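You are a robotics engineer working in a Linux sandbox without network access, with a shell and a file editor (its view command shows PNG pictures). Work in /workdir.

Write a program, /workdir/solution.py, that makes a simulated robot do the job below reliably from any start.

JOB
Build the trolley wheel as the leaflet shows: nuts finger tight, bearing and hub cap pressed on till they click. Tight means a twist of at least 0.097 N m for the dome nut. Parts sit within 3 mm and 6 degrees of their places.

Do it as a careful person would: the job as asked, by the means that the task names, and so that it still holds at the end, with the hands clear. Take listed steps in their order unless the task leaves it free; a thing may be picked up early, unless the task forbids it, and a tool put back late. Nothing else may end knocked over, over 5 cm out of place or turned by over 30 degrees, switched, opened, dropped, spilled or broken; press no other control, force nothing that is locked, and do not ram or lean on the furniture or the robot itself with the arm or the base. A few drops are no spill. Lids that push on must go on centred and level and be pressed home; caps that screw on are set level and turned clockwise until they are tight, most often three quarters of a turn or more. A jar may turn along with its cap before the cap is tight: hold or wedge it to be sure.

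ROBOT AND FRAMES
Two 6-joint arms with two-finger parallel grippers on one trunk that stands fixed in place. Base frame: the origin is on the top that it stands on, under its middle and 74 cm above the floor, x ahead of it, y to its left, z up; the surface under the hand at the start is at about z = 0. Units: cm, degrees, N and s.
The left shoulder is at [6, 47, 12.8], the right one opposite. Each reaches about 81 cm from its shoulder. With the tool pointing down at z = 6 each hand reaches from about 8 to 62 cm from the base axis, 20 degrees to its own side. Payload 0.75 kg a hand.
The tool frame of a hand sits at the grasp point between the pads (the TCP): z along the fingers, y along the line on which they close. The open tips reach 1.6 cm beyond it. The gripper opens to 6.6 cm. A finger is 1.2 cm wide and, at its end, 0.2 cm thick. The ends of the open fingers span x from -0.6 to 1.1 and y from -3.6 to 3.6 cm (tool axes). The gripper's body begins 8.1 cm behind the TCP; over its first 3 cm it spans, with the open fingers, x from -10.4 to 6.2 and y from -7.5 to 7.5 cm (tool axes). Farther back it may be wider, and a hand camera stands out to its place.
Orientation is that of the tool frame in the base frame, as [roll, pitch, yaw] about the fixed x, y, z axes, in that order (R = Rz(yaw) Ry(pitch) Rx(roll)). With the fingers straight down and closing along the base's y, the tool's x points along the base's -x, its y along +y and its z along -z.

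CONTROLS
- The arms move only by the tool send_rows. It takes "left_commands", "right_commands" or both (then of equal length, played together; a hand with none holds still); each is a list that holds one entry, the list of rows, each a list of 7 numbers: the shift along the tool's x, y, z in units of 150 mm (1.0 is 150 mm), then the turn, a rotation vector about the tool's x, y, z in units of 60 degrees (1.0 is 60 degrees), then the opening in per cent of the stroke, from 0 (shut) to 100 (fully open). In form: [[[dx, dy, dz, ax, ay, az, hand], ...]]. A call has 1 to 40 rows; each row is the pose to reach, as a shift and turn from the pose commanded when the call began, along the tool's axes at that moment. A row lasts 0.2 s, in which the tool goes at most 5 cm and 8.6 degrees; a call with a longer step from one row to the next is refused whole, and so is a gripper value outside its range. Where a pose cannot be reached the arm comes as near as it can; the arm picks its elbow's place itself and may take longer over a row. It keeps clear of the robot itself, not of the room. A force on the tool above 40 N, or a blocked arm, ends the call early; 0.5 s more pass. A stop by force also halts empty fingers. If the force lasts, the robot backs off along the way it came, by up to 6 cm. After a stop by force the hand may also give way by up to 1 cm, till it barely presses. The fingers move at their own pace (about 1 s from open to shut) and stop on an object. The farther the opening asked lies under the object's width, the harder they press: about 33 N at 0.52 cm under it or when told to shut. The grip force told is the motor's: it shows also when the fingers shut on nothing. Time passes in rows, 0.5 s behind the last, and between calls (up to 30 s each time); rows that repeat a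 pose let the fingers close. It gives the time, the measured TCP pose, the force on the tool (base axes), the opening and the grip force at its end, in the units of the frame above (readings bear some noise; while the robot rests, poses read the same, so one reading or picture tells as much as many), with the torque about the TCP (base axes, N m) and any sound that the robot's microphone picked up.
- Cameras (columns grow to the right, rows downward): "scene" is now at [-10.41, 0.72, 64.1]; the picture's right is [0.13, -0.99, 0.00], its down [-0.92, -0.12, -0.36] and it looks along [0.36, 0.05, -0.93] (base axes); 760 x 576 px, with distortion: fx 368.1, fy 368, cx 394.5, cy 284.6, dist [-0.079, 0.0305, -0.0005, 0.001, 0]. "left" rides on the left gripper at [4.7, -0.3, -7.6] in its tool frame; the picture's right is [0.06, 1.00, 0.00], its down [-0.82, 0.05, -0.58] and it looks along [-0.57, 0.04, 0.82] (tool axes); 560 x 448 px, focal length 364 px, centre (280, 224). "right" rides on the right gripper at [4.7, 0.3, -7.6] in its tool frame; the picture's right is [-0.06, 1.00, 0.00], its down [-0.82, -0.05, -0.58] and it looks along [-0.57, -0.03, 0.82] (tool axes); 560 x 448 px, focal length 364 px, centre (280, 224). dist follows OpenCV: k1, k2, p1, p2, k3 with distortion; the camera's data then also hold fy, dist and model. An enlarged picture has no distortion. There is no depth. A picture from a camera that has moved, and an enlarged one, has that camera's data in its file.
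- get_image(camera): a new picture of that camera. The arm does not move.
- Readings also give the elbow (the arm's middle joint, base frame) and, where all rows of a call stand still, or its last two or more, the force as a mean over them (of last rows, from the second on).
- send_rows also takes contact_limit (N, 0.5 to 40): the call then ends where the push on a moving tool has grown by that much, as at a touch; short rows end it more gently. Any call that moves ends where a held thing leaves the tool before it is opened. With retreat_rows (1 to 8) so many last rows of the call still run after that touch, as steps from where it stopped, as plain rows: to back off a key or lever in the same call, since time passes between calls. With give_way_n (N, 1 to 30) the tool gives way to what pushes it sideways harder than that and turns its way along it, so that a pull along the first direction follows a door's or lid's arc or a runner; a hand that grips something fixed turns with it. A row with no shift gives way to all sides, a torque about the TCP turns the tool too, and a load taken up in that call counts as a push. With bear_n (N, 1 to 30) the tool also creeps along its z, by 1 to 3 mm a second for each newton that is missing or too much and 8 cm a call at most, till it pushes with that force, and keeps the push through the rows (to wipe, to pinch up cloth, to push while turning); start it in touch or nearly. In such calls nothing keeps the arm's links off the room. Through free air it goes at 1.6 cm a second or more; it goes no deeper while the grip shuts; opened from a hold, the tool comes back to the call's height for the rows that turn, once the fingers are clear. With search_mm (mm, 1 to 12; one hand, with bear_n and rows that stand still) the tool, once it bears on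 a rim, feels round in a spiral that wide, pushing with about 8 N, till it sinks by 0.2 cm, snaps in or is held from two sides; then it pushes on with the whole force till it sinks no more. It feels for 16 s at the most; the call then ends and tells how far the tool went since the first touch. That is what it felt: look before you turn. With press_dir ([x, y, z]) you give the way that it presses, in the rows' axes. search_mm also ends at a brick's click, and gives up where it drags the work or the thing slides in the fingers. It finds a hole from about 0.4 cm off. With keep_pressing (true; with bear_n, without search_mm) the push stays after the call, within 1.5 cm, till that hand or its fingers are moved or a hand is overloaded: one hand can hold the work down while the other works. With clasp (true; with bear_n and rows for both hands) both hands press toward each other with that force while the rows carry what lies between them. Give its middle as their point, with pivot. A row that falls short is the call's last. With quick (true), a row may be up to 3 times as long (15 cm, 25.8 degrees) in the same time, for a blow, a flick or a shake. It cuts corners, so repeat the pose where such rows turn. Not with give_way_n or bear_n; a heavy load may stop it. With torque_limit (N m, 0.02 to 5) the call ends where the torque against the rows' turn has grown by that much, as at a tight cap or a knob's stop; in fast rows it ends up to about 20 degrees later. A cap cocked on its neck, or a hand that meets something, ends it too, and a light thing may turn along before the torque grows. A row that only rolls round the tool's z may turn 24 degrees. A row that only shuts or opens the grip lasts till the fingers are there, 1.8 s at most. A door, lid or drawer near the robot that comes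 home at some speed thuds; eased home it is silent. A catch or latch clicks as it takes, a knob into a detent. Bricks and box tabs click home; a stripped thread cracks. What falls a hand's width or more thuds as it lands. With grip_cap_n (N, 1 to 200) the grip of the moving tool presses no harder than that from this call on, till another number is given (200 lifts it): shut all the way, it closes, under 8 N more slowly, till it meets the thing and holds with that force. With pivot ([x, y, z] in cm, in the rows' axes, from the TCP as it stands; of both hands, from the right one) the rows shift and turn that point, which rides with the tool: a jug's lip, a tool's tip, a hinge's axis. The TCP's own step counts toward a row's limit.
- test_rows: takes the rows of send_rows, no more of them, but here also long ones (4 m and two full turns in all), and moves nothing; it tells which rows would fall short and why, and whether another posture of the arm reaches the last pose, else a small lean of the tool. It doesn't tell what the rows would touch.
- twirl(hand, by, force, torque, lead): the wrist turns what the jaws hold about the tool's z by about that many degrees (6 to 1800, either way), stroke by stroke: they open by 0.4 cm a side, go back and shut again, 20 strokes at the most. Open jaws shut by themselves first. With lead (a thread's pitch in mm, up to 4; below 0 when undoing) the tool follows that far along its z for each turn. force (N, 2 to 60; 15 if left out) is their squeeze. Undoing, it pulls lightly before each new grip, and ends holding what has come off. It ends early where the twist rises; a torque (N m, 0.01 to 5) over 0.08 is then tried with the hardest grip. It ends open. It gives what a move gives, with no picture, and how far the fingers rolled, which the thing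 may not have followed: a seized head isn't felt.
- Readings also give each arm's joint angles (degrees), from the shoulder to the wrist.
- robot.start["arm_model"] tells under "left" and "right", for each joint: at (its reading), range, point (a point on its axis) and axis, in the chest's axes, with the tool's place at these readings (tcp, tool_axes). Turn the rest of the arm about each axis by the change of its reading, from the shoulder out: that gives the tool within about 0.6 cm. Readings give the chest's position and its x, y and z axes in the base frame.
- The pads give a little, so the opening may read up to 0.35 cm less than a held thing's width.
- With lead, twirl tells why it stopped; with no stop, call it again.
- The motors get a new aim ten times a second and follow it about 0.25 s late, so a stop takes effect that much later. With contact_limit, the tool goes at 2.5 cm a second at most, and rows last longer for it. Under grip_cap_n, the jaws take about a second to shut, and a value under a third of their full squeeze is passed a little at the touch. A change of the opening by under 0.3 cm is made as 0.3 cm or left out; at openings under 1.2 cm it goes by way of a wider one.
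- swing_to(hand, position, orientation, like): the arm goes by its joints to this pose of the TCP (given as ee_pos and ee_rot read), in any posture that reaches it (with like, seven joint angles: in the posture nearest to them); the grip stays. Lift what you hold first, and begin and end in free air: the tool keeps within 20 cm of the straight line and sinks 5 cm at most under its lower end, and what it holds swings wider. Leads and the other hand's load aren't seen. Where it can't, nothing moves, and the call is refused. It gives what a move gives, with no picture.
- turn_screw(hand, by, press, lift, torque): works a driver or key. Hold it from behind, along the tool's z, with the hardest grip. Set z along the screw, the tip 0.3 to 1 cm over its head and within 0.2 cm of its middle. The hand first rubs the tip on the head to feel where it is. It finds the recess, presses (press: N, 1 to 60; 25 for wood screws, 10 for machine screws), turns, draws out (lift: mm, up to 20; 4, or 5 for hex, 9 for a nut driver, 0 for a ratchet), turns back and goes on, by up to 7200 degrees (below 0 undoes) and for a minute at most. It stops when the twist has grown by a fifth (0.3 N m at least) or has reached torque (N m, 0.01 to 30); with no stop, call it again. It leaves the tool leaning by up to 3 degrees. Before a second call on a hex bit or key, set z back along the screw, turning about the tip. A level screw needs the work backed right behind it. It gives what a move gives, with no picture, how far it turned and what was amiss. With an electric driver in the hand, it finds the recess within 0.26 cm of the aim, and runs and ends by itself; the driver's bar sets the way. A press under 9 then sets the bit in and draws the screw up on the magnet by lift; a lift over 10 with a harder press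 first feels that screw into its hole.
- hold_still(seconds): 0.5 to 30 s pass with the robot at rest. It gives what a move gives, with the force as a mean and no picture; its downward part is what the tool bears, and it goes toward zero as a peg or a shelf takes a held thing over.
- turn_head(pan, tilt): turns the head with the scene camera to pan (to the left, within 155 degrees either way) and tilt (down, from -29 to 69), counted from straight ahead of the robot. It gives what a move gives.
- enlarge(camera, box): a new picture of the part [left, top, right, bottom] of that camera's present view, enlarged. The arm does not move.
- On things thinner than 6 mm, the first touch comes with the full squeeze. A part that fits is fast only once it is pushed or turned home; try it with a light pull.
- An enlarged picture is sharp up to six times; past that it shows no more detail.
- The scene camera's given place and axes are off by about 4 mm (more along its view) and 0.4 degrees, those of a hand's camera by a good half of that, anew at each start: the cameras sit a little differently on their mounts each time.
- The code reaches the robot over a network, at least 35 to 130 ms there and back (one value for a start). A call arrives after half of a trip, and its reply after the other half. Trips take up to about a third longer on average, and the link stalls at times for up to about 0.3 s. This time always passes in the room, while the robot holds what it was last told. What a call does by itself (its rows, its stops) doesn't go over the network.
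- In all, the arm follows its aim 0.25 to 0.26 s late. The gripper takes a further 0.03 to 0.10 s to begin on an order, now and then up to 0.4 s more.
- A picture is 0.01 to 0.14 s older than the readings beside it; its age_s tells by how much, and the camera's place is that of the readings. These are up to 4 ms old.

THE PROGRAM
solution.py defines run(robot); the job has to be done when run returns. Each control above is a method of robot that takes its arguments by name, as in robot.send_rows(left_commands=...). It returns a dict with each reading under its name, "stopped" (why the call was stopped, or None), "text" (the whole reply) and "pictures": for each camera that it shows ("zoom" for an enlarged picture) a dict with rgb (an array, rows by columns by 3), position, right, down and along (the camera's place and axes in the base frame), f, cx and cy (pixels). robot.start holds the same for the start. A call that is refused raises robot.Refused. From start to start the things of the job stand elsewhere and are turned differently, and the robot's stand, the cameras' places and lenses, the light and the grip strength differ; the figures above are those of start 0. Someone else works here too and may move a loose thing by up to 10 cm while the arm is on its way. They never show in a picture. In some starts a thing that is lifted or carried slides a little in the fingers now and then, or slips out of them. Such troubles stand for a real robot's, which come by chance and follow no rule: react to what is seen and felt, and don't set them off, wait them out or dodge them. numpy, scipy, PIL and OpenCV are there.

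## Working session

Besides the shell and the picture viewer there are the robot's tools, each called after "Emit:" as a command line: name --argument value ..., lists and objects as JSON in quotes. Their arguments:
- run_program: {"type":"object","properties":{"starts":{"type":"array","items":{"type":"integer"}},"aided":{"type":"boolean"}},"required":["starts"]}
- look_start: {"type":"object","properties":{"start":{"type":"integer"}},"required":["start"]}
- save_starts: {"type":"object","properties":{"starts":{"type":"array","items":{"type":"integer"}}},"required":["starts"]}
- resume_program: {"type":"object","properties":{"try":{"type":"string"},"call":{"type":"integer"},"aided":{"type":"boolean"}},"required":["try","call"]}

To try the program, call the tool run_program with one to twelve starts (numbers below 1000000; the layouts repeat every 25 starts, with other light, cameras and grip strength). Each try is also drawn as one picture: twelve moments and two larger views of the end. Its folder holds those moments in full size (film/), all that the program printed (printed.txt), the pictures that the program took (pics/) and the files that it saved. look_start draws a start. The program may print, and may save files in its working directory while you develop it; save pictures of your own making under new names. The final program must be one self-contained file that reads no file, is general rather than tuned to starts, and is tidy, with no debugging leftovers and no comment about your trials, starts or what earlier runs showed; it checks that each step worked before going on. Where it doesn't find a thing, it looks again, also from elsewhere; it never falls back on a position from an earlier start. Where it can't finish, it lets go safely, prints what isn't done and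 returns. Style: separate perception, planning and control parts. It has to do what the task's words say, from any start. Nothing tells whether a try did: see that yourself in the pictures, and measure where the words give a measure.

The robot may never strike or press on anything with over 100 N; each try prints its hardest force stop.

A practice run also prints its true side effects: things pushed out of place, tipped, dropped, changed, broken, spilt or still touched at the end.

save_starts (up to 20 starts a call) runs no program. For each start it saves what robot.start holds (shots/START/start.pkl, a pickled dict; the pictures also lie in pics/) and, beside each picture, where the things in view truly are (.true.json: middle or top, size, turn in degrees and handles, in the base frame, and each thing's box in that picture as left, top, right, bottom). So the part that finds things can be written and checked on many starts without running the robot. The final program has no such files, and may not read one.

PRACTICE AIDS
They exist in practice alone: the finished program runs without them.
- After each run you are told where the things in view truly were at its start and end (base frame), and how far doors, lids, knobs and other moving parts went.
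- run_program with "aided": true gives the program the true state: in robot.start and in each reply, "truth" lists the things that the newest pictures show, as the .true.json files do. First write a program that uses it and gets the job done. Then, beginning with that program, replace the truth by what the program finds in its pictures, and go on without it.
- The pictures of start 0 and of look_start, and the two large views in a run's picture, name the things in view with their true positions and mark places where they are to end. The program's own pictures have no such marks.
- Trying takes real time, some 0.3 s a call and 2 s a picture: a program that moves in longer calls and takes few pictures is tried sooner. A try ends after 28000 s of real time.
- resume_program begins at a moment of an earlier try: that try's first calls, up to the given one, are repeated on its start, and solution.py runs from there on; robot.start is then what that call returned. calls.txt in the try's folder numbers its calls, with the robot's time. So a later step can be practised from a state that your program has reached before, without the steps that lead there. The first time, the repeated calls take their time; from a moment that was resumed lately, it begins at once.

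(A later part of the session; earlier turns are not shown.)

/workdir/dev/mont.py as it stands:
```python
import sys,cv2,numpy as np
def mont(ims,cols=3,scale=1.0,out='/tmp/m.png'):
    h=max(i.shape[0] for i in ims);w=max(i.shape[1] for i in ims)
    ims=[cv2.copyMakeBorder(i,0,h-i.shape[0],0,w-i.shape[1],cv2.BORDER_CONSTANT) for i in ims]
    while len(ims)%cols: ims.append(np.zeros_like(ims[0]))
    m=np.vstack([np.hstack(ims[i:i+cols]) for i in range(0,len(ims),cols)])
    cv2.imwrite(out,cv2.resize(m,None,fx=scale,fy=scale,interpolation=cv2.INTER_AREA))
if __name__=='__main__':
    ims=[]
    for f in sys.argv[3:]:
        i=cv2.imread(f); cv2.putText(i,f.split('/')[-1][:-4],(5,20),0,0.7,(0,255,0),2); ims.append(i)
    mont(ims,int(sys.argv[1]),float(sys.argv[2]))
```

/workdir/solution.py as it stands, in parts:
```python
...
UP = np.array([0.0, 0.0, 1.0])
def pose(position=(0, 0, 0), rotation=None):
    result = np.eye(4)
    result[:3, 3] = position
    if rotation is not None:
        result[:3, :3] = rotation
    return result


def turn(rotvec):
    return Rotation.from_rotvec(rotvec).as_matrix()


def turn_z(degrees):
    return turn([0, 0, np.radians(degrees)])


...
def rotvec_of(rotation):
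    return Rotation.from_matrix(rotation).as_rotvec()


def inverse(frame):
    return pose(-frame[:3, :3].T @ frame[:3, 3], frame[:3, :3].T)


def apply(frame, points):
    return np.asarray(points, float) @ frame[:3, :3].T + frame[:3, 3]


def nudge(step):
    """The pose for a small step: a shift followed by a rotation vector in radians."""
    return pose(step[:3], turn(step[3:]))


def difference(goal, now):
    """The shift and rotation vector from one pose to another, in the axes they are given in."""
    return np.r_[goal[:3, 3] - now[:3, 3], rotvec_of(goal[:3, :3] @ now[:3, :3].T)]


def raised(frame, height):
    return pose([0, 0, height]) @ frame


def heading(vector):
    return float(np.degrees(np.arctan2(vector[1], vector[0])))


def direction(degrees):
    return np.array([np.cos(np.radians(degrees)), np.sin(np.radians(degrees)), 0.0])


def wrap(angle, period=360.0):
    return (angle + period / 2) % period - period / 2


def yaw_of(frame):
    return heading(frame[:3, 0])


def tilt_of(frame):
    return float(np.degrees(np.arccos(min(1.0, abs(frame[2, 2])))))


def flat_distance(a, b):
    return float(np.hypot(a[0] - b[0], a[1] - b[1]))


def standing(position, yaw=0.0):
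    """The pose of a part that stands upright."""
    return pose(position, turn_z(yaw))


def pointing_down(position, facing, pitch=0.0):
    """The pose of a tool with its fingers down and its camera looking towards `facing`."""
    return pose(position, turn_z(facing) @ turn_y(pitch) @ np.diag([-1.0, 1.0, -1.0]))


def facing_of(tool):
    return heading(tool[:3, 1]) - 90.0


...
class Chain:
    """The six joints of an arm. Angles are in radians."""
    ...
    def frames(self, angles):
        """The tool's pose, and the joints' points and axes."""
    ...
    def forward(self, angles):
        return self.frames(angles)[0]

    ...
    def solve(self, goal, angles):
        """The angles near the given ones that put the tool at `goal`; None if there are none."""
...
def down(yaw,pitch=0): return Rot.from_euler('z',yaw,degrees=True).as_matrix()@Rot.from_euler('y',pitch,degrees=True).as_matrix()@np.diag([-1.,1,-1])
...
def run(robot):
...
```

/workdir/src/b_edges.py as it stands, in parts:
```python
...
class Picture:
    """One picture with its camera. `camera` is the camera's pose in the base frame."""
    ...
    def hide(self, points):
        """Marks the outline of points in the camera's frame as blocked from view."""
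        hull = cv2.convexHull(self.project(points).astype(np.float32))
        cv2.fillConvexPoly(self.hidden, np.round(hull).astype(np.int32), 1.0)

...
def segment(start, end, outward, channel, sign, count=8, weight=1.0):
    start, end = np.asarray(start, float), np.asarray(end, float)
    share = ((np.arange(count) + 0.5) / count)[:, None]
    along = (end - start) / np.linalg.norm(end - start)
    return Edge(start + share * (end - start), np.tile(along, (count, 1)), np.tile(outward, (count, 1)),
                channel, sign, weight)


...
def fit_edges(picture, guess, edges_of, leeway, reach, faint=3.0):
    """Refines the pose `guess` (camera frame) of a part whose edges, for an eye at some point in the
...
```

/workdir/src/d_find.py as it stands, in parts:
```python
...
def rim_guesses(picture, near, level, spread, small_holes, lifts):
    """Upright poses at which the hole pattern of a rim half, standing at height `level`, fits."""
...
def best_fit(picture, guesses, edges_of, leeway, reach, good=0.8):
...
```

```bash
cd /workdir
cat > src/e_hand.py <<'EOF'
# ======================================================================================
# Perception: where a hand and its camera truly are
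# ======================================================================================
def finger_edges(width, tips):
    """The fingers' silhouette in the tool's frame, as the hand's camera sees it."""
    edges = []
    for side in (-1, 1):
        mirror, shift, inward = np.array([1, side, 1]), np.array([0, width / 2, 0]), [0, -side, 0]
        lines = [((0.973, 0.292, 1.4), (1.376, 1.149, -0.6), [1, 0, 0], 14),
                 ((-0.139, 0.031, 1.3), (-1.707, 0.466, -3.0), inward, 28)]
        if tips:
            lines.append(((0.72, 0.011, 1.597), (-0.1, 0.002, 1.557), inward, 10))
        edges += [segment((start + shift) * mirror, (end + shift) * mirror, out, "log", 1, count)
                  for start, end, out, count in lines]
    return edges


def fit_fingers(picture, mount, width):
    """The tool's pose in the camera's frame, from a picture of the open fingers."""
    leeway = (0.25, 0.25, 0.3, 0.2, 0.2, 0.2)
    rough = fit_edges(picture, inverse(mount), lambda eye: finger_edges(width, False), leeway, 0.6)
    return fit_edges(picture, rough.place, lambda eye: finger_edges(width, True), leeway, 0.1)


def hide_fingers(picture, mount, width):
    finger = [(1.0, -0.08, 1.7), (-0.3, -0.08, 1.7), (1.05, 0.35, 1.6), (2.25, 2.7, -4.1), (-2.7, 0.55, -5.5),
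              (-2.7, 6.0, -5.5)]
    carriage = [(2.7, 0.2, -4.2), (2.7, 9.0, -4.2), (0.5, 0.2, -6.0), (0.5, 9.0, -6.0)]
    for side in (-1, 1):
        for body in (finger, carriage):
            picture.hide(apply(inverse(mount), (np.array(body) + [0, width / 2, 0]) * [1, side, 1]))


class Calibration:
    """A Kalman filter for what the readings of an arm leave out. It learns from parts that stand
    upright at a known height, and from one part being seen again at the same spot."""

    OFFSET, SAG, LEVEL, MOUNT, SPOT = slice(0, 6), slice(6, 12), 12, slice(13, 19), slice(19, 22)

    def __init__(self, chain, mount):
        self.chain, self.given_mount = chain, mount
        self.state = np.zeros(22)
        self.spread = np.diag(np.r_[np.radians([0.8, 1.2, 1.2, 2, 2, 1.5]), np.radians([0, 1, 1, 0, 1, 0]), 0.15,
                                    0.04, 0.03, 0.05, np.radians([0.2] * 3), 0, 0, 0] ** 2)
        self.drift = np.diag(np.r_[np.radians([0.02, 0.03, 0.03, 0.05, 0.05, 0.03]), np.zeros(6), 0.015,
                                   np.zeros(9)] ** 2)

    def offsets(self, angles, state):
        tool, points, axes = self.chain.frames(angles)
        levers = (np.cross((tool[:3, 3] + points[4]) / 2 - points, -UP) * axes).sum(1) / 50
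        return state[self.OFFSET] + state[self.SAG] * levers

    def tool(self, angles, state=None):
        state = self.state if state is None else state
        return raised(self.chain.forward(angles + self.offsets(angles, state)), state[self.LEVEL])

    def mount(self, state=None):
        return nudge((self.state if state is None else state)[self.MOUNT]) @ self.given_mount

    def angles_for(self, goal, near):
        """The readings at which the tool truly is at `goal`, or None."""
        angles = self.chain.solve(raised(goal, -self.state[self.LEVEL]), near)
        return None if angles is None else angles - self.offsets(angles, self.state)

    def learn(self, angles, place, level, depth_error, flat, again):
        """Takes in a part seen at `place` (camera frame) whose underside is at height `level`.
        `flat` says that the fit also tells tilt and yaw; `again` that it was the last part seen."""

        def misses(state):
            part = self.tool(angles, state) @ self.mount(state) @ place
            x, y, yaw = state[self.SPOT]
            return np.r_[part[:3, 3] - [x, y, level], part[:2, 2], np.radians(wrap(yaw_of(part) - np.degrees(yaw), 90))]

        camera = self.tool(angles) @ self.mount()
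        part = camera @ place
        if not again or np.linalg.norm(misses(self.state)[:2]) > 1.5:
            self.state[self.SPOT] = [part[0, 3], part[1, 3], np.radians(yaw_of(part))]
            self.spread[self.SPOT, :] = self.spread[:, self.SPOT] = 0
            self.spread[self.SPOT, self.SPOT] = np.diag([25.0, 25.0, 1.0])
        self.spread += self.drift
        ray = (part[:3, 3] - camera[:3, 3]) * depth_error
        noise = np.diag(np.r_[[0.025] * 3, np.radians([0.25] * 3) if flat else [1e3] * 3] ** 2)
        noise[:3, :3] += np.outer(ray, ray)
        miss = misses(self.state)
        slope = np.stack([(misses(self.state + 1e-5 * axis) - miss) / 1e-5 for axis in np.eye(22)], 1)
        weight = np.linalg.inv(slope @ self.spread @ slope.T + noise)
        surprise = float(miss @ weight @ miss)
        note("learn", miss[:3], np.degrees(miss[3:]), round(surprise, 1))
        if surprise > 40:
            return again and self.learn(angles, place, level, depth_error, flat, False)
        gain = self.spread @ slope.T @ weight
        self.state -= gain @ miss
        self.spread -= gain @ slope @ self.spread
        return True


EOF
cat > src/g_arm.py <<'EOF'
# ======================================================================================
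# Control: moving an arm whose joints are soft and stick
# ======================================================================================
FULL_OPENING = 6.6
TIP = 1.58                    # the fingertips lie this far beyond the tool's origin
MAST = np.array([-4.0, 0.0])  # where the mast passes the height of a travelling gripper
MAST_ROOM = 16.0


class Failure(Exception):
    """A step that could not be done."""


def straight(start, goal, pace):
    """Poses on the straight way to `goal`, at most `pace` cm and 6 degrees apart."""
    step = difference(goal, start)
    count = int(np.ceil(max(np.linalg.norm(step[:3]) / pace, np.degrees(np.linalg.norm(step[3:])) / 6, 0.5)))
    return [pose(start[:3, 3] + step[:3] * k / count, turn(step[3:] * k / count) @ start[:3, :3])
            for k in range(1, count + 1)]


def clear_of_mast(position):
    away = position[:2] - MAST
    return np.r_[MAST + away * max(1.0, MAST_ROOM / np.linalg.norm(away)), position[2]]


class Arm:
    """One arm. Its goals are true poses of the tool; it turns them into commands that allow for the
    calibration and for how far each joint trails its command in either direction."""

    def __init__(self, robot, side):
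        start = robot.start
        self.robot, self.side = robot, side
        self.chain = Chain(start["arm_model"][side], pose(start["chest position"], np.transpose(start["chest axes"])))
        self.shoulder = self.chain.points[1]
        self.told_mount = inverse(self.chain.tool) @ Picture(start["pictures"][side]).camera
        self.calibration = Calibration(self.chain, self.told_mount)
        self.fingers_fitted = False
        self.extra_trail = {1: np.zeros(6), -1: np.zeros(6)}
        self.opening = FULL_OPENING
        self.aim = None           # the commanded joint angles; None when the robot has changed them
        self.read(start)

    # ---- readings ----
    def read(self, reply):
        self.reply = reply
        self.width = reply[self.side + "_width"]
        joints = np.radians(reply[self.side + "_joint angles"])[self.chain.used]
        rotation = Rotation.from_euler("xyz", reply[self.side + "_ee_rot"], degrees=True).as_matrix()
        angles = self.chain.solve(pose(reply[self.side + "_ee_pos"], rotation), joints)
        self.angles = joints if angles is None else angles
        return reply

    @property
    def tool(self):
        return self.calibration.tool(self.angles)

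    def bearing(self, position):
        return heading(np.asarray(position)[:2] - self.shoulder[:2])

    def reach(self, position):
        return flat_distance(position, self.shoulder)

    def look(self, box=None):
        """A picture from the hand's camera, with its true pose and the fingers masked."""
        if box is None:
            picture = Picture(self.robot.get_image(camera=self.side)["pictures"][self.side])
        else:
            picture = Picture(self.robot.enlarge(camera=self.side, box=box)["pictures"]["zoom"])
        angles = self.chain.solve(picture.camera @ inverse(self.told_mount), self.angles)
        self.angles = self.angles if angles is None else angles
        if not self.fingers_fitted and box is None and self.width > FULL_OPENING - 0.2:
            fit = fit_fingers(picture, self.told_mount, self.width)
            note("fingers", self.side, fit.share, difference(inverse(fit.place), self.told_mount))
            if fit.share > 0.75:
                self.calibration.given_mount, self.fingers_fitted = inverse(fit.place), True
        picture.camera = self.tool @ self.calibration.mount()
        hide_fingers(picture, self.calibration.mount(), self.width)
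        return picture

    # ---- commands ----
    def trail(self, angles, way):
        """How far each joint's command must lead it while it turns in the direction `way`."""
        reach = self.reach(self.chain.forward(angles)[:3, 3])
        usual = ([0.2, 0.6 - 0.017 * reach, 0.1, 0.1, 0.1, 0.2] if way > 0 else
                 [-0.2, -0.05 * reach, -0.65, -0.1, -0.22, -0.2])
        return np.radians(usual) + self.extra_trail[way]

    def rows(self, aims, opening):
        """Rows that lead through the given commanded joint angles."""
        start = self.chain.forward(self.aim)
        poses = [self.chain.forward(aim) for aim in aims]
        return [self.row(inverse(start) @ each, opening) for each in poses]

    @staticmethod
    def row(step, opening):
        return [*map(float, step[:3, 3] / 15), *map(float, np.degrees(rotvec_of(step[:3, :3])) / 60),
                float(np.clip(100 * opening / FULL_OPENING, 0, 100))]

    def send(self, rows, **options):
        return self.read(self.robot.send_rows(**{self.side + "_commands": [rows]}, **options))

    def take_command(self):
        """Gives the arm a known command where it stands. Only for free air."""
        aim = self.angles + (self.trail(self.angles, 1) + self.trail(self.angles, -1)) / 2
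        goal = self.chain.forward(aim)
        like = np.zeros(7)
        like[self.chain.used] = np.degrees(aim)
        try:
            self.read(self.robot.swing_to(hand=self.side, position=goal[:3, 3].tolist(), like=like.tolist(),
                                          orientation=Rotation.from_matrix(goal[:3, :3]).as_euler("xyz", degrees=True).tolist()))
        except self.robot.Refused:
            note("swing refused")
        self.aim = aim

    def plan(self, path):
        """The joint angles along a path of true poses, or None where one is out of reach."""
        angles, result = self.angles, []
        for goal in path:
            angles = self.calibration.angles_for(goal, angles)
            if angles is None or np.any(angles < self.chain.low + 0.05) or np.any(angles > self.chain.high - 0.05):
                return None
            result.append(angles)
        return result

    def follow(self, path, opening=None, free=True, **options):
        """Moves through a list of true poses, one row each. `free` says that nothing is touched on
        the way, so that the move tells how far the joints trail."""
        if self.aim is None:
            self.take_command()
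        self.opening = self.opening if opening is None else opening
        targets = self.plan(path)
        if targets is None:
            raise Failure("a pose is out of the %s arm's reach" % self.side)
        aims, before = [], self.angles
        lead, heading_of = self.aim - self.angles, np.zeros(6)
        for target in targets:
            step = target - before
            wanted = np.where(step > 0, self.trail(target, 1), self.trail(target, -1))
            change = (wanted - lead) * np.minimum(1, np.abs(step) / np.radians(0.08))
            lead = lead + change
            heading_of = np.where(heading_of * step > 0, heading_of + step, np.where(np.abs(step) > 2e-4, step, heading_of))
            if np.abs(change).max() > np.radians(0.5):
                aims.append(before + lead)
            aims.append(target + lead)
            before = target
        aims = self.within_row_limits(aims) + aims[-1:]
        for first in range(0, len(aims), 20):
            reply = self.send(self.rows(aims[first:first + 20], self.opening), **options)
            if reply["stopped"] or "short" in reply["text"]:
                note("stopped", reply["stopped"], reply["text"].split("clock")[0], reply["text"].split("chest axes")[-1][50:])
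                self.aim = None
                return False
            self.aim = aims[first:first + 20][-1]
        note("moved", self.side, self.tool[:3, 3], difference(self.tool, path[-1])[:3], np.degrees(self.aim - self.angles), np.degrees(heading_of))
        if free:
            for way in (1, -1):
                error = self.aim - self.angles - self.trail(self.angles, way)
                self.extra_trail[way] += 0.5 * np.clip(error, -0.02, 0.02) * (heading_of * way > np.radians(0.25))
        return True

    def within_row_limits(self, aims):
        result, before = [], self.aim
        for aim in aims:
            step = difference(self.chain.forward(aim), self.chain.forward(before))
            count = int(np.ceil(max(np.linalg.norm(step[:3]) / 4.5, np.degrees(np.linalg.norm(step[3:])) / 8, 0.5)))
            result += [before + (aim - before) * k / count for k in range(1, count + 1)]
            before = aim
        return result

    def move(self, goal, pace=2.5, **options):
        return self.follow(straight(self.tool, goal, pace), **options)

    def lift(self, height, pace=1.0, **options):
        return self.move(raised(self.tool, height), pace, **options)

    def grip(self, opening, **options):
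        """Opens or shuts the fingers where the hand is."""
        self.opening = opening
        return self.send([self.row(np.eye(4), opening)] * 2, **options)

    def settle(self, goal, tolerance=0.06, run_up=1.5, tries=6):
        """Comes to rest at `goal`, taking a run-up from above as often as the joints stick short of it."""
        side = np.cross(UP, direction(self.bearing(goal[:3, 3])))
        for _ in range(tries):
            start = pose(run_up * (UP + 0.25 * side - 0.2 * np.cross(side, UP))) @ goal
            if not (self.move(start) and self.follow(straight(start, goal, 0.5))):
                return False
            miss = difference(self.tool, goal)
            if np.linalg.norm(miss[:2]) < tolerance and abs(miss[2]) < 2.5 * tolerance:
                break
        return True

    def route(self, goal, height):
        """A way to `goal`: up to `height`, round the shoulder and clear of the mast, then down."""
        start = self.tool
        ends = [pose(np.r_[end[:2, 3], max(end[2, 3], height)], end[:3, :3]) for end in (start, goal)]
        outer = [pose(clear_of_mast(end[:3, 3]), end[:3, :3]) for end in ends]
        polar, leans = [], []
        for end in outer:
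            bearing = self.bearing(end[:3, 3])
            polar.append([bearing, self.reach(end[:3, 3]), end[2, 3], wrap(facing_of(end) - bearing)])
            leans.append(rotvec_of(turn_z(-facing_of(end)) @ end[:3, :3] @ np.diag([-1.0, 1.0, -1.0])))
        first, change = np.array(polar[0]), np.diff(polar, axis=0)[0]
        corners = [start, ends[0], outer[0]]
        count = int(np.ceil(max(abs(change[0]) / 3, abs(change[1]) / 2.5, abs(change[3]) / 6, 1)))
        for share in np.arange(1, count + 1) / count:
            bearing, reach, z, twist = first + share * change
            position = clear_of_mast(np.r_[self.shoulder[:2], z] + reach * direction(bearing))
            lean = turn(leans[0] + share * (leans[1] - leans[0]))
            corners.append(pose(position, turn_z(bearing + twist) @ lean @ np.diag([-1.0, 1.0, -1.0])))
        corners += [ends[1], goal]
        path = []
        for before, after in zip(corners, corners[1:]):
            if np.abs(difference(after, before)).max() > 1e-3:
                path += straight(before, after, 3.0)
        return path or [goal]

    def travel(self, goal, height=15.0, **options):
        return self.follow(self.route(goal, height), **options)


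EOF
cat > dev/z_dev.py <<'EOF'
import pickle,time,traceback
np.set_printoptions(precision=2,suppress=True,linewidth=200)
_LOG=[None,None,0]
def note(*a):
    if _LOG[0]: print(f'[{_LOG[2]}]',*[round(float(x),2) if isinstance(x,(float,np.floating)) else x for x in a],file=_LOG[0],flush=True)
_KEEP=[]
def keep(**k):
    if 'picture' in k:
        p=k.pop('picture'); k['pic']=dict(rgb=p.rgb.astype('u1'),focal=p.focal,centre=p.centre,camera=p.camera,dist=p.dist,hidden=np.packbits(p.hidden>0))
    k['call']=_LOG[2]; _KEEP.append(k)
class Spy:
    def __init__(s,r): s._r=r; s.start=r.start; s.Refused=r.Refused; s.truth=r.start.get('truth')
    def __getattr__(s,n):
        f=getattr(s._r,n)
        def g(**k):
            try: r=f(**k)
            except s.Refused as e: note('REFUSED',n,e); raise
            _LOG[2]+=1
            if r.get('truth'): s.truth=r['truth']
            extra=[l for l in r['text'].split('\n') if not l.startswith(('clock','left_','right_','chest','head pan','left joints','right joints','taken','every row')) and 'times; it has' not in l]
            if extra and n!='test_rows': note('TEXT',n,{a:b for a,b in k.items() if 'commands' not in a},extra)
            return r
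        return g
def truth(robot,name): return [t for t in robot.truth if t['name']==name]
def devrun(robot,f):
    _LOG[0]=open('notes.txt','w'); t=time.time()
    try: f(Spy(robot))
    except Exception: note(traceback.format_exc()); print(traceback.format_exc()[-600:])
    note('real',time.time()-t,'cpu',time.process_time())
    pickle.dump(_KEEP,open('keep.pkl','wb'))
EOF
cat > dev/build.py <<'EOF'
import glob,sys,re
src=''.join(open(f).read() for f in sorted(glob.glob('/workdir/src/[a-y]_*.py')))
mode=sys.argv[1]
if mode=='final':
    src=''.join(l for l in src.splitlines(True) if not re.match(r'\s*(note|keep)\(',l)).rstrip()+'\n'
else:
    src+=open('/workdir/dev/z_dev.py').read()
    src+=open(mode).read() if mode!='dev' else 'experiment=run\n'
    src+='\ndef run(robot): devrun(robot,experiment)\n'
compile(src,'solution.py','exec'); open('/workdir/solution.py','w').write(src)
EOF
cat >> dev/lib.py <<'EOF'
def note(*a): pass
def keep(**k): pass
def unpic(d):
    p=Picture.__new__(Picture); p.rgb=d['rgb'].astype('f4'); p.height,p.width=p.rgb.shape[:2]; p.focal=d['focal'];p.centre=d['centre'];p.camera=d['camera'];p.dist=d['dist'];p._channels={}
    p.hidden=np.unpackbits(d['hidden'])[:p.height*p.width].reshape(p.height,p.width).astype('f4'); return p
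def kept(run):
    K=pickle.load(open(glob.glob(f'/workdir/runs/{run}*')[0]+'/keep.pkl','rb'))
    for k in K:
        if 'pic' in k: k['pic']=unpic(k['pic'])
    return K
EOF
cat > dev/x1.py <<'EOF'
def see_rim(arm,near,outer,level=0,again=False,box=None,spread=3):
    p=arm.look(box); ed=outer_edges if outer else studded_edges
    f=best_fit(p,rim_guesses(p,near,level,spread,outer,(-1,0,1))[:4],ed,(1,1,2,6,6,6),0.4)
    note('rim',arm.side,f.share,f.count); arm.calibration.learn(arm.angles,f.place,level,0.003,True,again)
    p.camera=arm.tool@arm.calibration.mount(); keep(picture=p,tag='rim',place=f.place)
    note('   at',f.pose[:3,3],yaw_of(f.pose),tilt_of(f.pose)); return standing([*f.pose[:2,3],level],yaw_of(f.pose))
def viewpose(arm,target,facing,dist,pitch,aim=20):
    R=pointing_down((0,0,0),facing,pitch); ray=np.array([-np.sin(np.radians(aim)),0,np.cos(np.radians(aim))])
    return pose(np.asarray(target)-R[:3,:3]@(arm.told_mount[:3,3]+ray*dist),R[:3,:3])
def experiment(robot):
    T={}
    for t in robot.start['truth']: T.setdefault(t['name'],np.array(t['centre']))
    side='right' if T['outer rim half'][1]<0 else 'left'
    m=Arm(robot,side); h=Arm(robot,'left' if side=='right' else 'right')
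    c=T['studded rim half']; ty=T['trolley tyre']
    h.travel(viewpose(h,c,h.bearing(c),22,0),20); W=see_rim(h,c,False)
    h.travel(viewpose(h,c,h.bearing(c)*.3,18,0),10); W=see_rim(h,c,False,again=True)
    off=W[:3,3]-[c[0],c[1],0]; ty=ty+off
    for d,pi,dy in ((26,0,0),(26,-25,0),(26,-25,50),(28,0,-50)):
        try: h.travel(viewpose(h,ty,h.bearing(ty)+dy,d,pi),15)
        except Failure: continue
        keep(picture=h.look(),tag='tyre',at=ty)
    # grip direction
    sg=np.sign(h.shoulder[1]); want=h.bearing(W[:3,3])+180
    gd=want+wrap(yaw_of(W)+45-want,90)
    g0=h.bearing(ty)+180+ (0 if h.reach(ty)>32 else -sg*70)
    def grip_pose(c,g,z): return pointing_down(np.r_[c[:2],z]+7.42*direction(g),g-sg*90)
    h.travel(grip_pose(ty,g0,10),14); h.settle(grip_pose(ty,g0,8),0.2); keep(picture=h.look(),tag='pre')
    h.move(grip_pose(ty,g0,3.0+TIP),0.6); keep(picture=h.look(),tag='pre')
    h.grip(0); note('width',h.width,h.tool[:3,3])
    h.lift(9); robot.get_image(camera='scene'); note(truth(robot,'trolley tyre'),h.width,h.reply[h.side+'_force'])
    m.travel(viewpose(m,c,m.bearing(c),22,0),20); Wm=see_rim(m,c,False)
    m.travel(viewpose(m,c+[0,0,1],m.bearing(c),34,-20),20); Wm=see_rim(m,c,False,again=True); Wm=see_rim(m,c,False,again=True,box=[140,10,420,234])
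    h.travel(grip_pose(W[:3,3],gd,3+TIP+9),14); keep(picture=m.look([110,0,450,272]),tag='held',at=Wm)
    h.settle(grip_pose(W[:3,3],gd,3+TIP+6.5),0.15); keep(picture=m.look([110,0,450,272]),tag='held',at=Wm); keep(picture=h.look(),tag='holder')
    note(truth(robot,'trolley tyre'),truth(robot,'studded rim half'))
    for z in (3,2,1,0.2):
        h.move(grip_pose(W[:3,3],gd,3+TIP+z),0.5,free=False); keep(picture=m.look([110,0,450,272]),tag='held',at=Wm)
        note(z,truth(robot,'trolley tyre'),truth(robot,'studded rim half'),h.reply[h.side+'_force'])
    h.grip(6.2); h.lift(8);  keep(picture=m.look([110,0,450,272]),tag='held',at=Wm)
    note(truth(robot,'trolley tyre'),truth(robot,'studded rim half'))
EOF
python3 dev/build.py dev/x1.py
```

```text
(no output)
```

Emit:
run_program --starts '[0]' --aided true

```text
start 0: the program ran to its end; ended at 75 s after 49 calls; force stops 0; side effects: trolley tyre is still touched; picture: runs/009_start0/film.png
truly, at the start (base frame, cm): studded rim half middle [14.0, -4.4, 3.0], turned -72.0 degrees; trolley tyre middle [15.8, 26.0, 2.5], turned -75.0 degrees; outer rim half middle [26.3, -23.2, 2.0], turned -21.0 degrees; spacer tube middle [20.7, -36.3, 3.4], turned -108.0 degrees; dome nut middle [5.2, -18.9, 0.9], turned -51.0 degrees; dome nut middle [3.8, -15.4, 0.9], turned -106.0 degrees; dome nut middle [3.8, -25.2, 0.9], turned -83.0 degrees; dome nut middle [12.8, -28.2, 0.9], turned -91.0 degrees; wheel bearing middle [9.8, -22.6, 0.4], turned -104.0 degrees; hub cap middle [9.8, -33.7, 0.7], turned -110.0 degrees; peg block middle [20.7, -36.3, 1.2], turned -108.0 degrees
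truly, at the end (base frame, cm): studded rim half middle [13.9, -4.4, 3.0], turned -71.0 degrees; trolley tyre middle [14.1, -4.5, 3.5], turned -60.0 degrees; outer rim half middle [26.3, -23.2, 2.0], turned -21.0 degrees; dome nut middle [5.2, -18.9, 0.9], turned -51.0 degrees; dome nut middle [3.8, -15.4, 0.9], turned -106.0 degrees; dome nut middle [3.8, -25.2, 0.9], turned -83.0 degrees; dome nut middle [12.8, -28.2, 0.9], turned -91.0 degrees; wheel bearing middle [9.8, -22.6, 0.4], turned -104.0 degrees; hub cap middle [9.8, -33.7, 0.7], turned -110.0 degrees; peg block middle [20.7, -36.3, 1.2], turned -108.0 degrees; leaflet middle [49.1, 4.0, 13.3], turned -79.0 degrees
```

```bash
cd /workdir; cut -c1-330 runs/$(ls runs | tail -1)/notes.txt | sed "s/'size': [^]]*], //g; s/'name': //g"
```

```text
[3] moved left [13.98 -1.64 16.11] [ 0.04  0.05 -0.05] [ 0.25 -2.54  0.13 -0.04 -0.37  0.29] [80.87 -0.54  8.24  0.1  -7.7  -0.3 ]
[4] fingers left 1.0 [-0.02  0.14 -0.2  -0.   -0.    0.  ]
[4] rim left 0.92 271
[4] learn [ 0.    0.   -0.18] [-1.75 -1.03  0.  ] 1.0
[4]    at [13.71 -4.35  0.02] 17.11 0.03
[5] moved left [12.91 -3.56 12.45] [-0.03 -0.03  0.05] [ 0.22  0.03 -1.05 -0.2   0.22  0.35] [ 1.56  4.44 -0.88 -1.97 -3.9  58.75]
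[6] rim left 0.94 267
[6] learn [-0.07 -0.14 -0.  ] [-0.31 -0.17 -0.04] 5.3
[6]    at [13.37 -4.55  0.  ] 16.41 0.19
[7] moved left [14.13 29.73 19.17] [ 0.24  0.02 -0.25] [ 0.3  -1.39 -0.11  0.02  0.45  0.39] [-16.84 -64.31  67.47  -0.46   7.31 -58.27]
[9] moved left [11.17 35.91 16.15] [-0.03 -0.01  0.04] [-0.88 -0.73  0.02  0.6   0.01 -0.64] [ -3.73 -36.96  22.91   2.41 -11.18  -3.98]
[11] moved left [ 4.6  29.32 16.08] [-0.3   0.05 -0.04] [-0.32  0.   -0.58 -0.07  0.02 -0.24] [ 59.59  35.83 -12.8    1.01   9.76 114.06]
[14] moved left [17.71 29.96 21.29] [ 0.1   0.03 -0.  ] [-0.07  0.23 -0.76 -0.15  0.31 -0.01] [ -65.62   12.97  -16.93   -2.97   14.55 -169.79]
[17] moved left [20.57 31.06 10.01] [0.01 0.11 0.01] [-0.04  0.15  0.07 -0.11 -0.31 -0.11] [ -7.57   7.64  16.59   0.   -24.2   62.25]
[18] moved left [20.7  31.45  9.55] [0.06 0.03 0.05] [-0.03 -1.12  0.05  0.03 -0.14  0.11] [-0.8  -0.15  1.2   0.02 -1.34 -1.13]
[19] moved left [20.57 30.99  8.05] [0.01 0.04 0.05] [ 0.02  0.38 -0.01  0.15 -0.17  0.02] [ 1.12  2.43  1.39  0.07 -3.65  1.22]
[21] moved left [20.56 30.92  4.55] [-0.   -0.03 -0.03] [ 0.05  0.08  0.13 -0.09 -0.25 -0.11] [ 0.08  4.94  3.67  0.   -8.54  0.07]
[23] width 5.17 [20.57 31.02  4.5 ]
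[24] moved left [20.4  31.26 13.23] [-0.17  0.24 -0.27] [-0.03 -1.5  -1.11  0.33 -0.07  0.07] [  0.    -9.98 -11.29   0.    21.27  -0.09]
[25] [{'trolley tyre', 'centre': [15.2, 26.5, 10.9], 'yaw': -78.0, 'tilt': 7, 'foot_top_z': [6.8, 15.1]}] 5.07 [1.7, -0.7, -13.6]
[28] moved right [13.71 -7.36 16.  ] [-0.04 -0.13 -0.1 ] [ 0.18  0.06 -0.3   0.09 -0.08 -0.07] [ 70.99  18.93   6.34   0.04 -20.01  -8.33]
[29] fingers right 0.95 [ 0.16 -0.19 -0.14 -0.    0.    0.  ]
[29] rim right 0.93 282
[29] learn [ 0.    0.   -0.06] [-3.75 -1.45  0.  ] 4.7
[29]    at [12.63 -4.44  0.08] 20.62 0.07
[30] moved right [ 11.52 -19.12  24.77] [-0.   -0.08  0.24] [-0.41 -1.15  0.05  0.25 -0.31 -0.35] [ -0.34 -36.35  30.28  -3.11 -16.84  -0.69]
[31] rim right 0.86 262
[31] learn [ 0.17  0.02 -0.36] [-0.59 -0.11 -0.32] 7.2
[31]    at [12.87 -4.1  -0.04] 19.7 0.19
[32] rim right 0.77 233
[32] learn [ 0.01 -0.06 -0.02] [-0.16  0.32 -0.14] 1.9
[32]    at [12.85 -4.16  0.01] 19.48 0.19
[33] moved left [17.07  2.16 12.74] [ 0.14  0.2  -0.84] [ 0.15 -1.16 -0.13  0.12 -0.43  0.02] [28.54 46.45  0.6  -0.1  -0.74 46.2 ]
[35] moved left [17.25  2.37 11.83] [ 0.03  0.03 -0.75] [-0.06 -3.69  0.21  0.19 -0.65 -0.17] [-0.3  -1.14  2.09  0.17 -2.29 -0.44]
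[36] moved left [16.97  2.07 10.87] [ 0.05  0.11 -0.21] [ 0.13 -0.79 -0.17  0.2  -0.4   0.  ] [ 0.49  0.94  1.22  0.06 -2.55  0.35]
[38] [{'trolley tyre', 'centre': [14.0, -4.1, 8.6], 'yaw': -60.0, 'tilt': 7, 'foot_top_z': [4.7, 12.6]}] [{'studded rim half', 'centre': [14.0, -4.4, 3.0], 'yaw': -72.0, 'tilt': 0, 'foot_top_z': [0.0, 6.0]}]
[39] moved left [16.91  1.99  7.48] [-0.01  0.03 -0.1 ] [ 0.09 -0.79 -0.18  0.19 -0.33 -0.06] [ 0.    1.92  3.46  0.   -5.63  0.  ]
[40] 3 [{'trolley tyre', 'centre': [13.9, -4.2, 5.3], 'yaw': -61.0, 'tilt': 7, 'foot_top_z': [1.3, 9.2]}] [{'studded rim half', 'centre': [14.0, -4.4, 3.0], 'yaw': -72.0, 'tilt': 0, 'foot_top_z': [0.0, 6.0]}] [0.8, -0.7, -0.4]
[41] moved left [17.09  1.8   6.8 ] [ 0.17 -0.16  0.22] [ 0.12 -0.59  0.14  0.34 -0.21 -0.27] [-0.03  0.64  0.79  0.05 -1.48  0.  ]
[42] 2 [{'trolley tyre', 'centre': [14.0, -4.4, 4.6], 'yaw': -61.0, 'tilt': 7, 'foot_top_z': [0.4, 8.9]}] [{'studded rim half', 'centre': [14.0, -4.4, 3.0], 'yaw': -72.0, 'tilt': 0, 'foot_top_z': [0.0, 6.0]}] [1.0, -2.5, 2.9]
[43] moved left [17.16  1.81  5.81] [ 0.23 -0.15  0.23] [ 0.26 -0.6   0.18  0.34 -0.26 -0.88] [ 0.08  0.88  1.03  0.18 -1.34 -0.21]
[44] 1 [{'trolley tyre', 'centre': [14.1, -4.4, 3.7], 'yaw': -61.0, 'tilt': 10, 'foot_top_z': [-1.1, 8.5]}] [{'studded rim half', 'centre': [13.9, -4.3, 3.0], 'yaw': -72.0, 'tilt': 0, 'foot_top_z': [0.0, 6.0]}] [2.3, -3.5, 7.4]
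[45] moved left [17.13  1.78  5.54] [ 0.21 -0.18  0.76] [ 0.24  0.08  0.14  0.31 -0.41 -1.03] [ 0.16  0.76  0.85  0.2  -1.06 -0.8 ]
[46] 0.2 [{'trolley tyre', 'centre': [14.1, -4.5, 3.5], 'yaw': -60.0, 'tilt': 8, 'foot_top_z': [-1.0, 8.1]}] [{'studded rim half', 'centre': [13.9, -4.3, 3.0], 'yaw': -72.0, 'tilt': 0, 'foot_top_z': [0.0, 6.0]}] [1.6, -1.7, 8.6]
[48] moved left [16.84  1.73 13.82] [-0.13 -0.06  0.66] [ 0.01 -2.26 -1.09 -0.05  0.39  0.09] [ 0.   -4.55 -8.61  0.   13.17  0.  ]
[49] [{'trolley tyre', 'centre': [14.1, -4.5, 3.5], 'yaw': -60.0, 'tilt': 8, 'foot_top_z': [-1.0, 8.0]}] [{'studded rim half', 'centre': [13.9, -4.4, 3.0], 'yaw': -71.0, 'tilt': 0, 'foot_top_z': [0.0, 6.0]}]
[49] real 73.54 cpu 2.18
```

```bash
cd /workdir && ls && wc -l src/* dev/* && cat src/a_base.py
```

```text
dev
pics
runs
shots
solution.py
src
start0
   99 src/a_base.py
  178 src/b_edges.py
   24 src/c_parts.py
   71 src/d_find.py
   96 src/e_hand.py
   45 src/f_kin.py
  222 src/g_arm.py
   17 dev/base0.py
   10 dev/build.py
   18 dev/e1.py
   13 dev/e2.py
    8 dev/e3.py
    9 dev/e4.py
   37 dev/e5.py
   45 dev/fing.py
   38 dev/g1.py
   44 dev/geo.py
   31 dev/hough.py
   32 dev/lib.py
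   12 dev/mont.py
   41 dev/x1.py
   30 dev/z_dev.py
 1120 total
"""Builds the trolley wheel: tyre, outer rim half, four dome nuts, spacer tube, bearing, hub cap.

Lengths are in cm. A pose is a 4 x 4 matrix. The file has four parts: geometry, perception,
control and planning.
"""
import cv2
import numpy as np
from scipy.spatial.transform import Rotation

# ======================================================================================
# Geometry
# ======================================================================================
UP = np.array([0.0, 0.0, 1.0])


def pose(position=(0, 0, 0), rotation=None):
    result = np.eye(4)
    result[:3, 3] = position
    if rotation is not None:
        result[:3, :3] = rotation
    return result


def turn(rotvec):
    return Rotation.from_rotvec(rotvec).as_matrix()


def turn_z(degrees):
    return turn([0, 0, np.radians(degrees)])


def turn_y(degrees):
    return turn([0, np.radians(degrees), 0])


def rotvec_of(rotation):
    return Rotation.from_matrix(rotation).as_rotvec()


def inverse(frame):
    return pose(-frame[:3, :3].T @ frame[:3, 3], frame[:3, :3].T)


def apply(frame, points):
    return np.asarray(points, float) @ frame[:3, :3].T + frame[:3, 3]


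def nudge(step):
    """The pose for a small step: a shift followed by a rotation vector in radians."""
    return pose(step[:3], turn(step[3:]))


def difference(goal, now):
    """The shift and rotation vector from one pose to another, in the axes they are given in."""
    return np.r_[goal[:3, 3] - now[:3, 3], rotvec_of(goal[:3, :3] @ now[:3, :3].T)]


def raised(frame, height):
    return pose([0, 0, height]) @ frame


def heading(vector):
    return float(np.degrees(np.arctan2(vector[1], vector[0])))


def direction(degrees):
    return np.array([np.cos(np.radians(degrees)), np.sin(np.radians(degrees)), 0.0])


def wrap(angle, period=360.0):
    return (angle + period / 2) % period - period / 2


def yaw_of(frame):
    return heading(frame[:3, 0])


def tilt_of(frame):
    return float(np.degrees(np.arccos(min(1.0, abs(frame[2, 2])))))


def flat_distance(a, b):
    return float(np.hypot(a[0] - b[0], a[1] - b[1]))


def standing(position, yaw=0.0):
    """The pose of a part that stands upright."""
    return pose(position, turn_z(yaw))


def pointing_down(position, facing, pitch=0.0):
    """The pose of a tool with its fingers down and its camera looking towards `facing`."""
    return pose(position, turn_z(facing) @ turn_y(pitch) @ np.diag([-1.0, 1.0, -1.0]))


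def facing_of(tool):
    return heading(tool[:3, 1]) - 90.0
```

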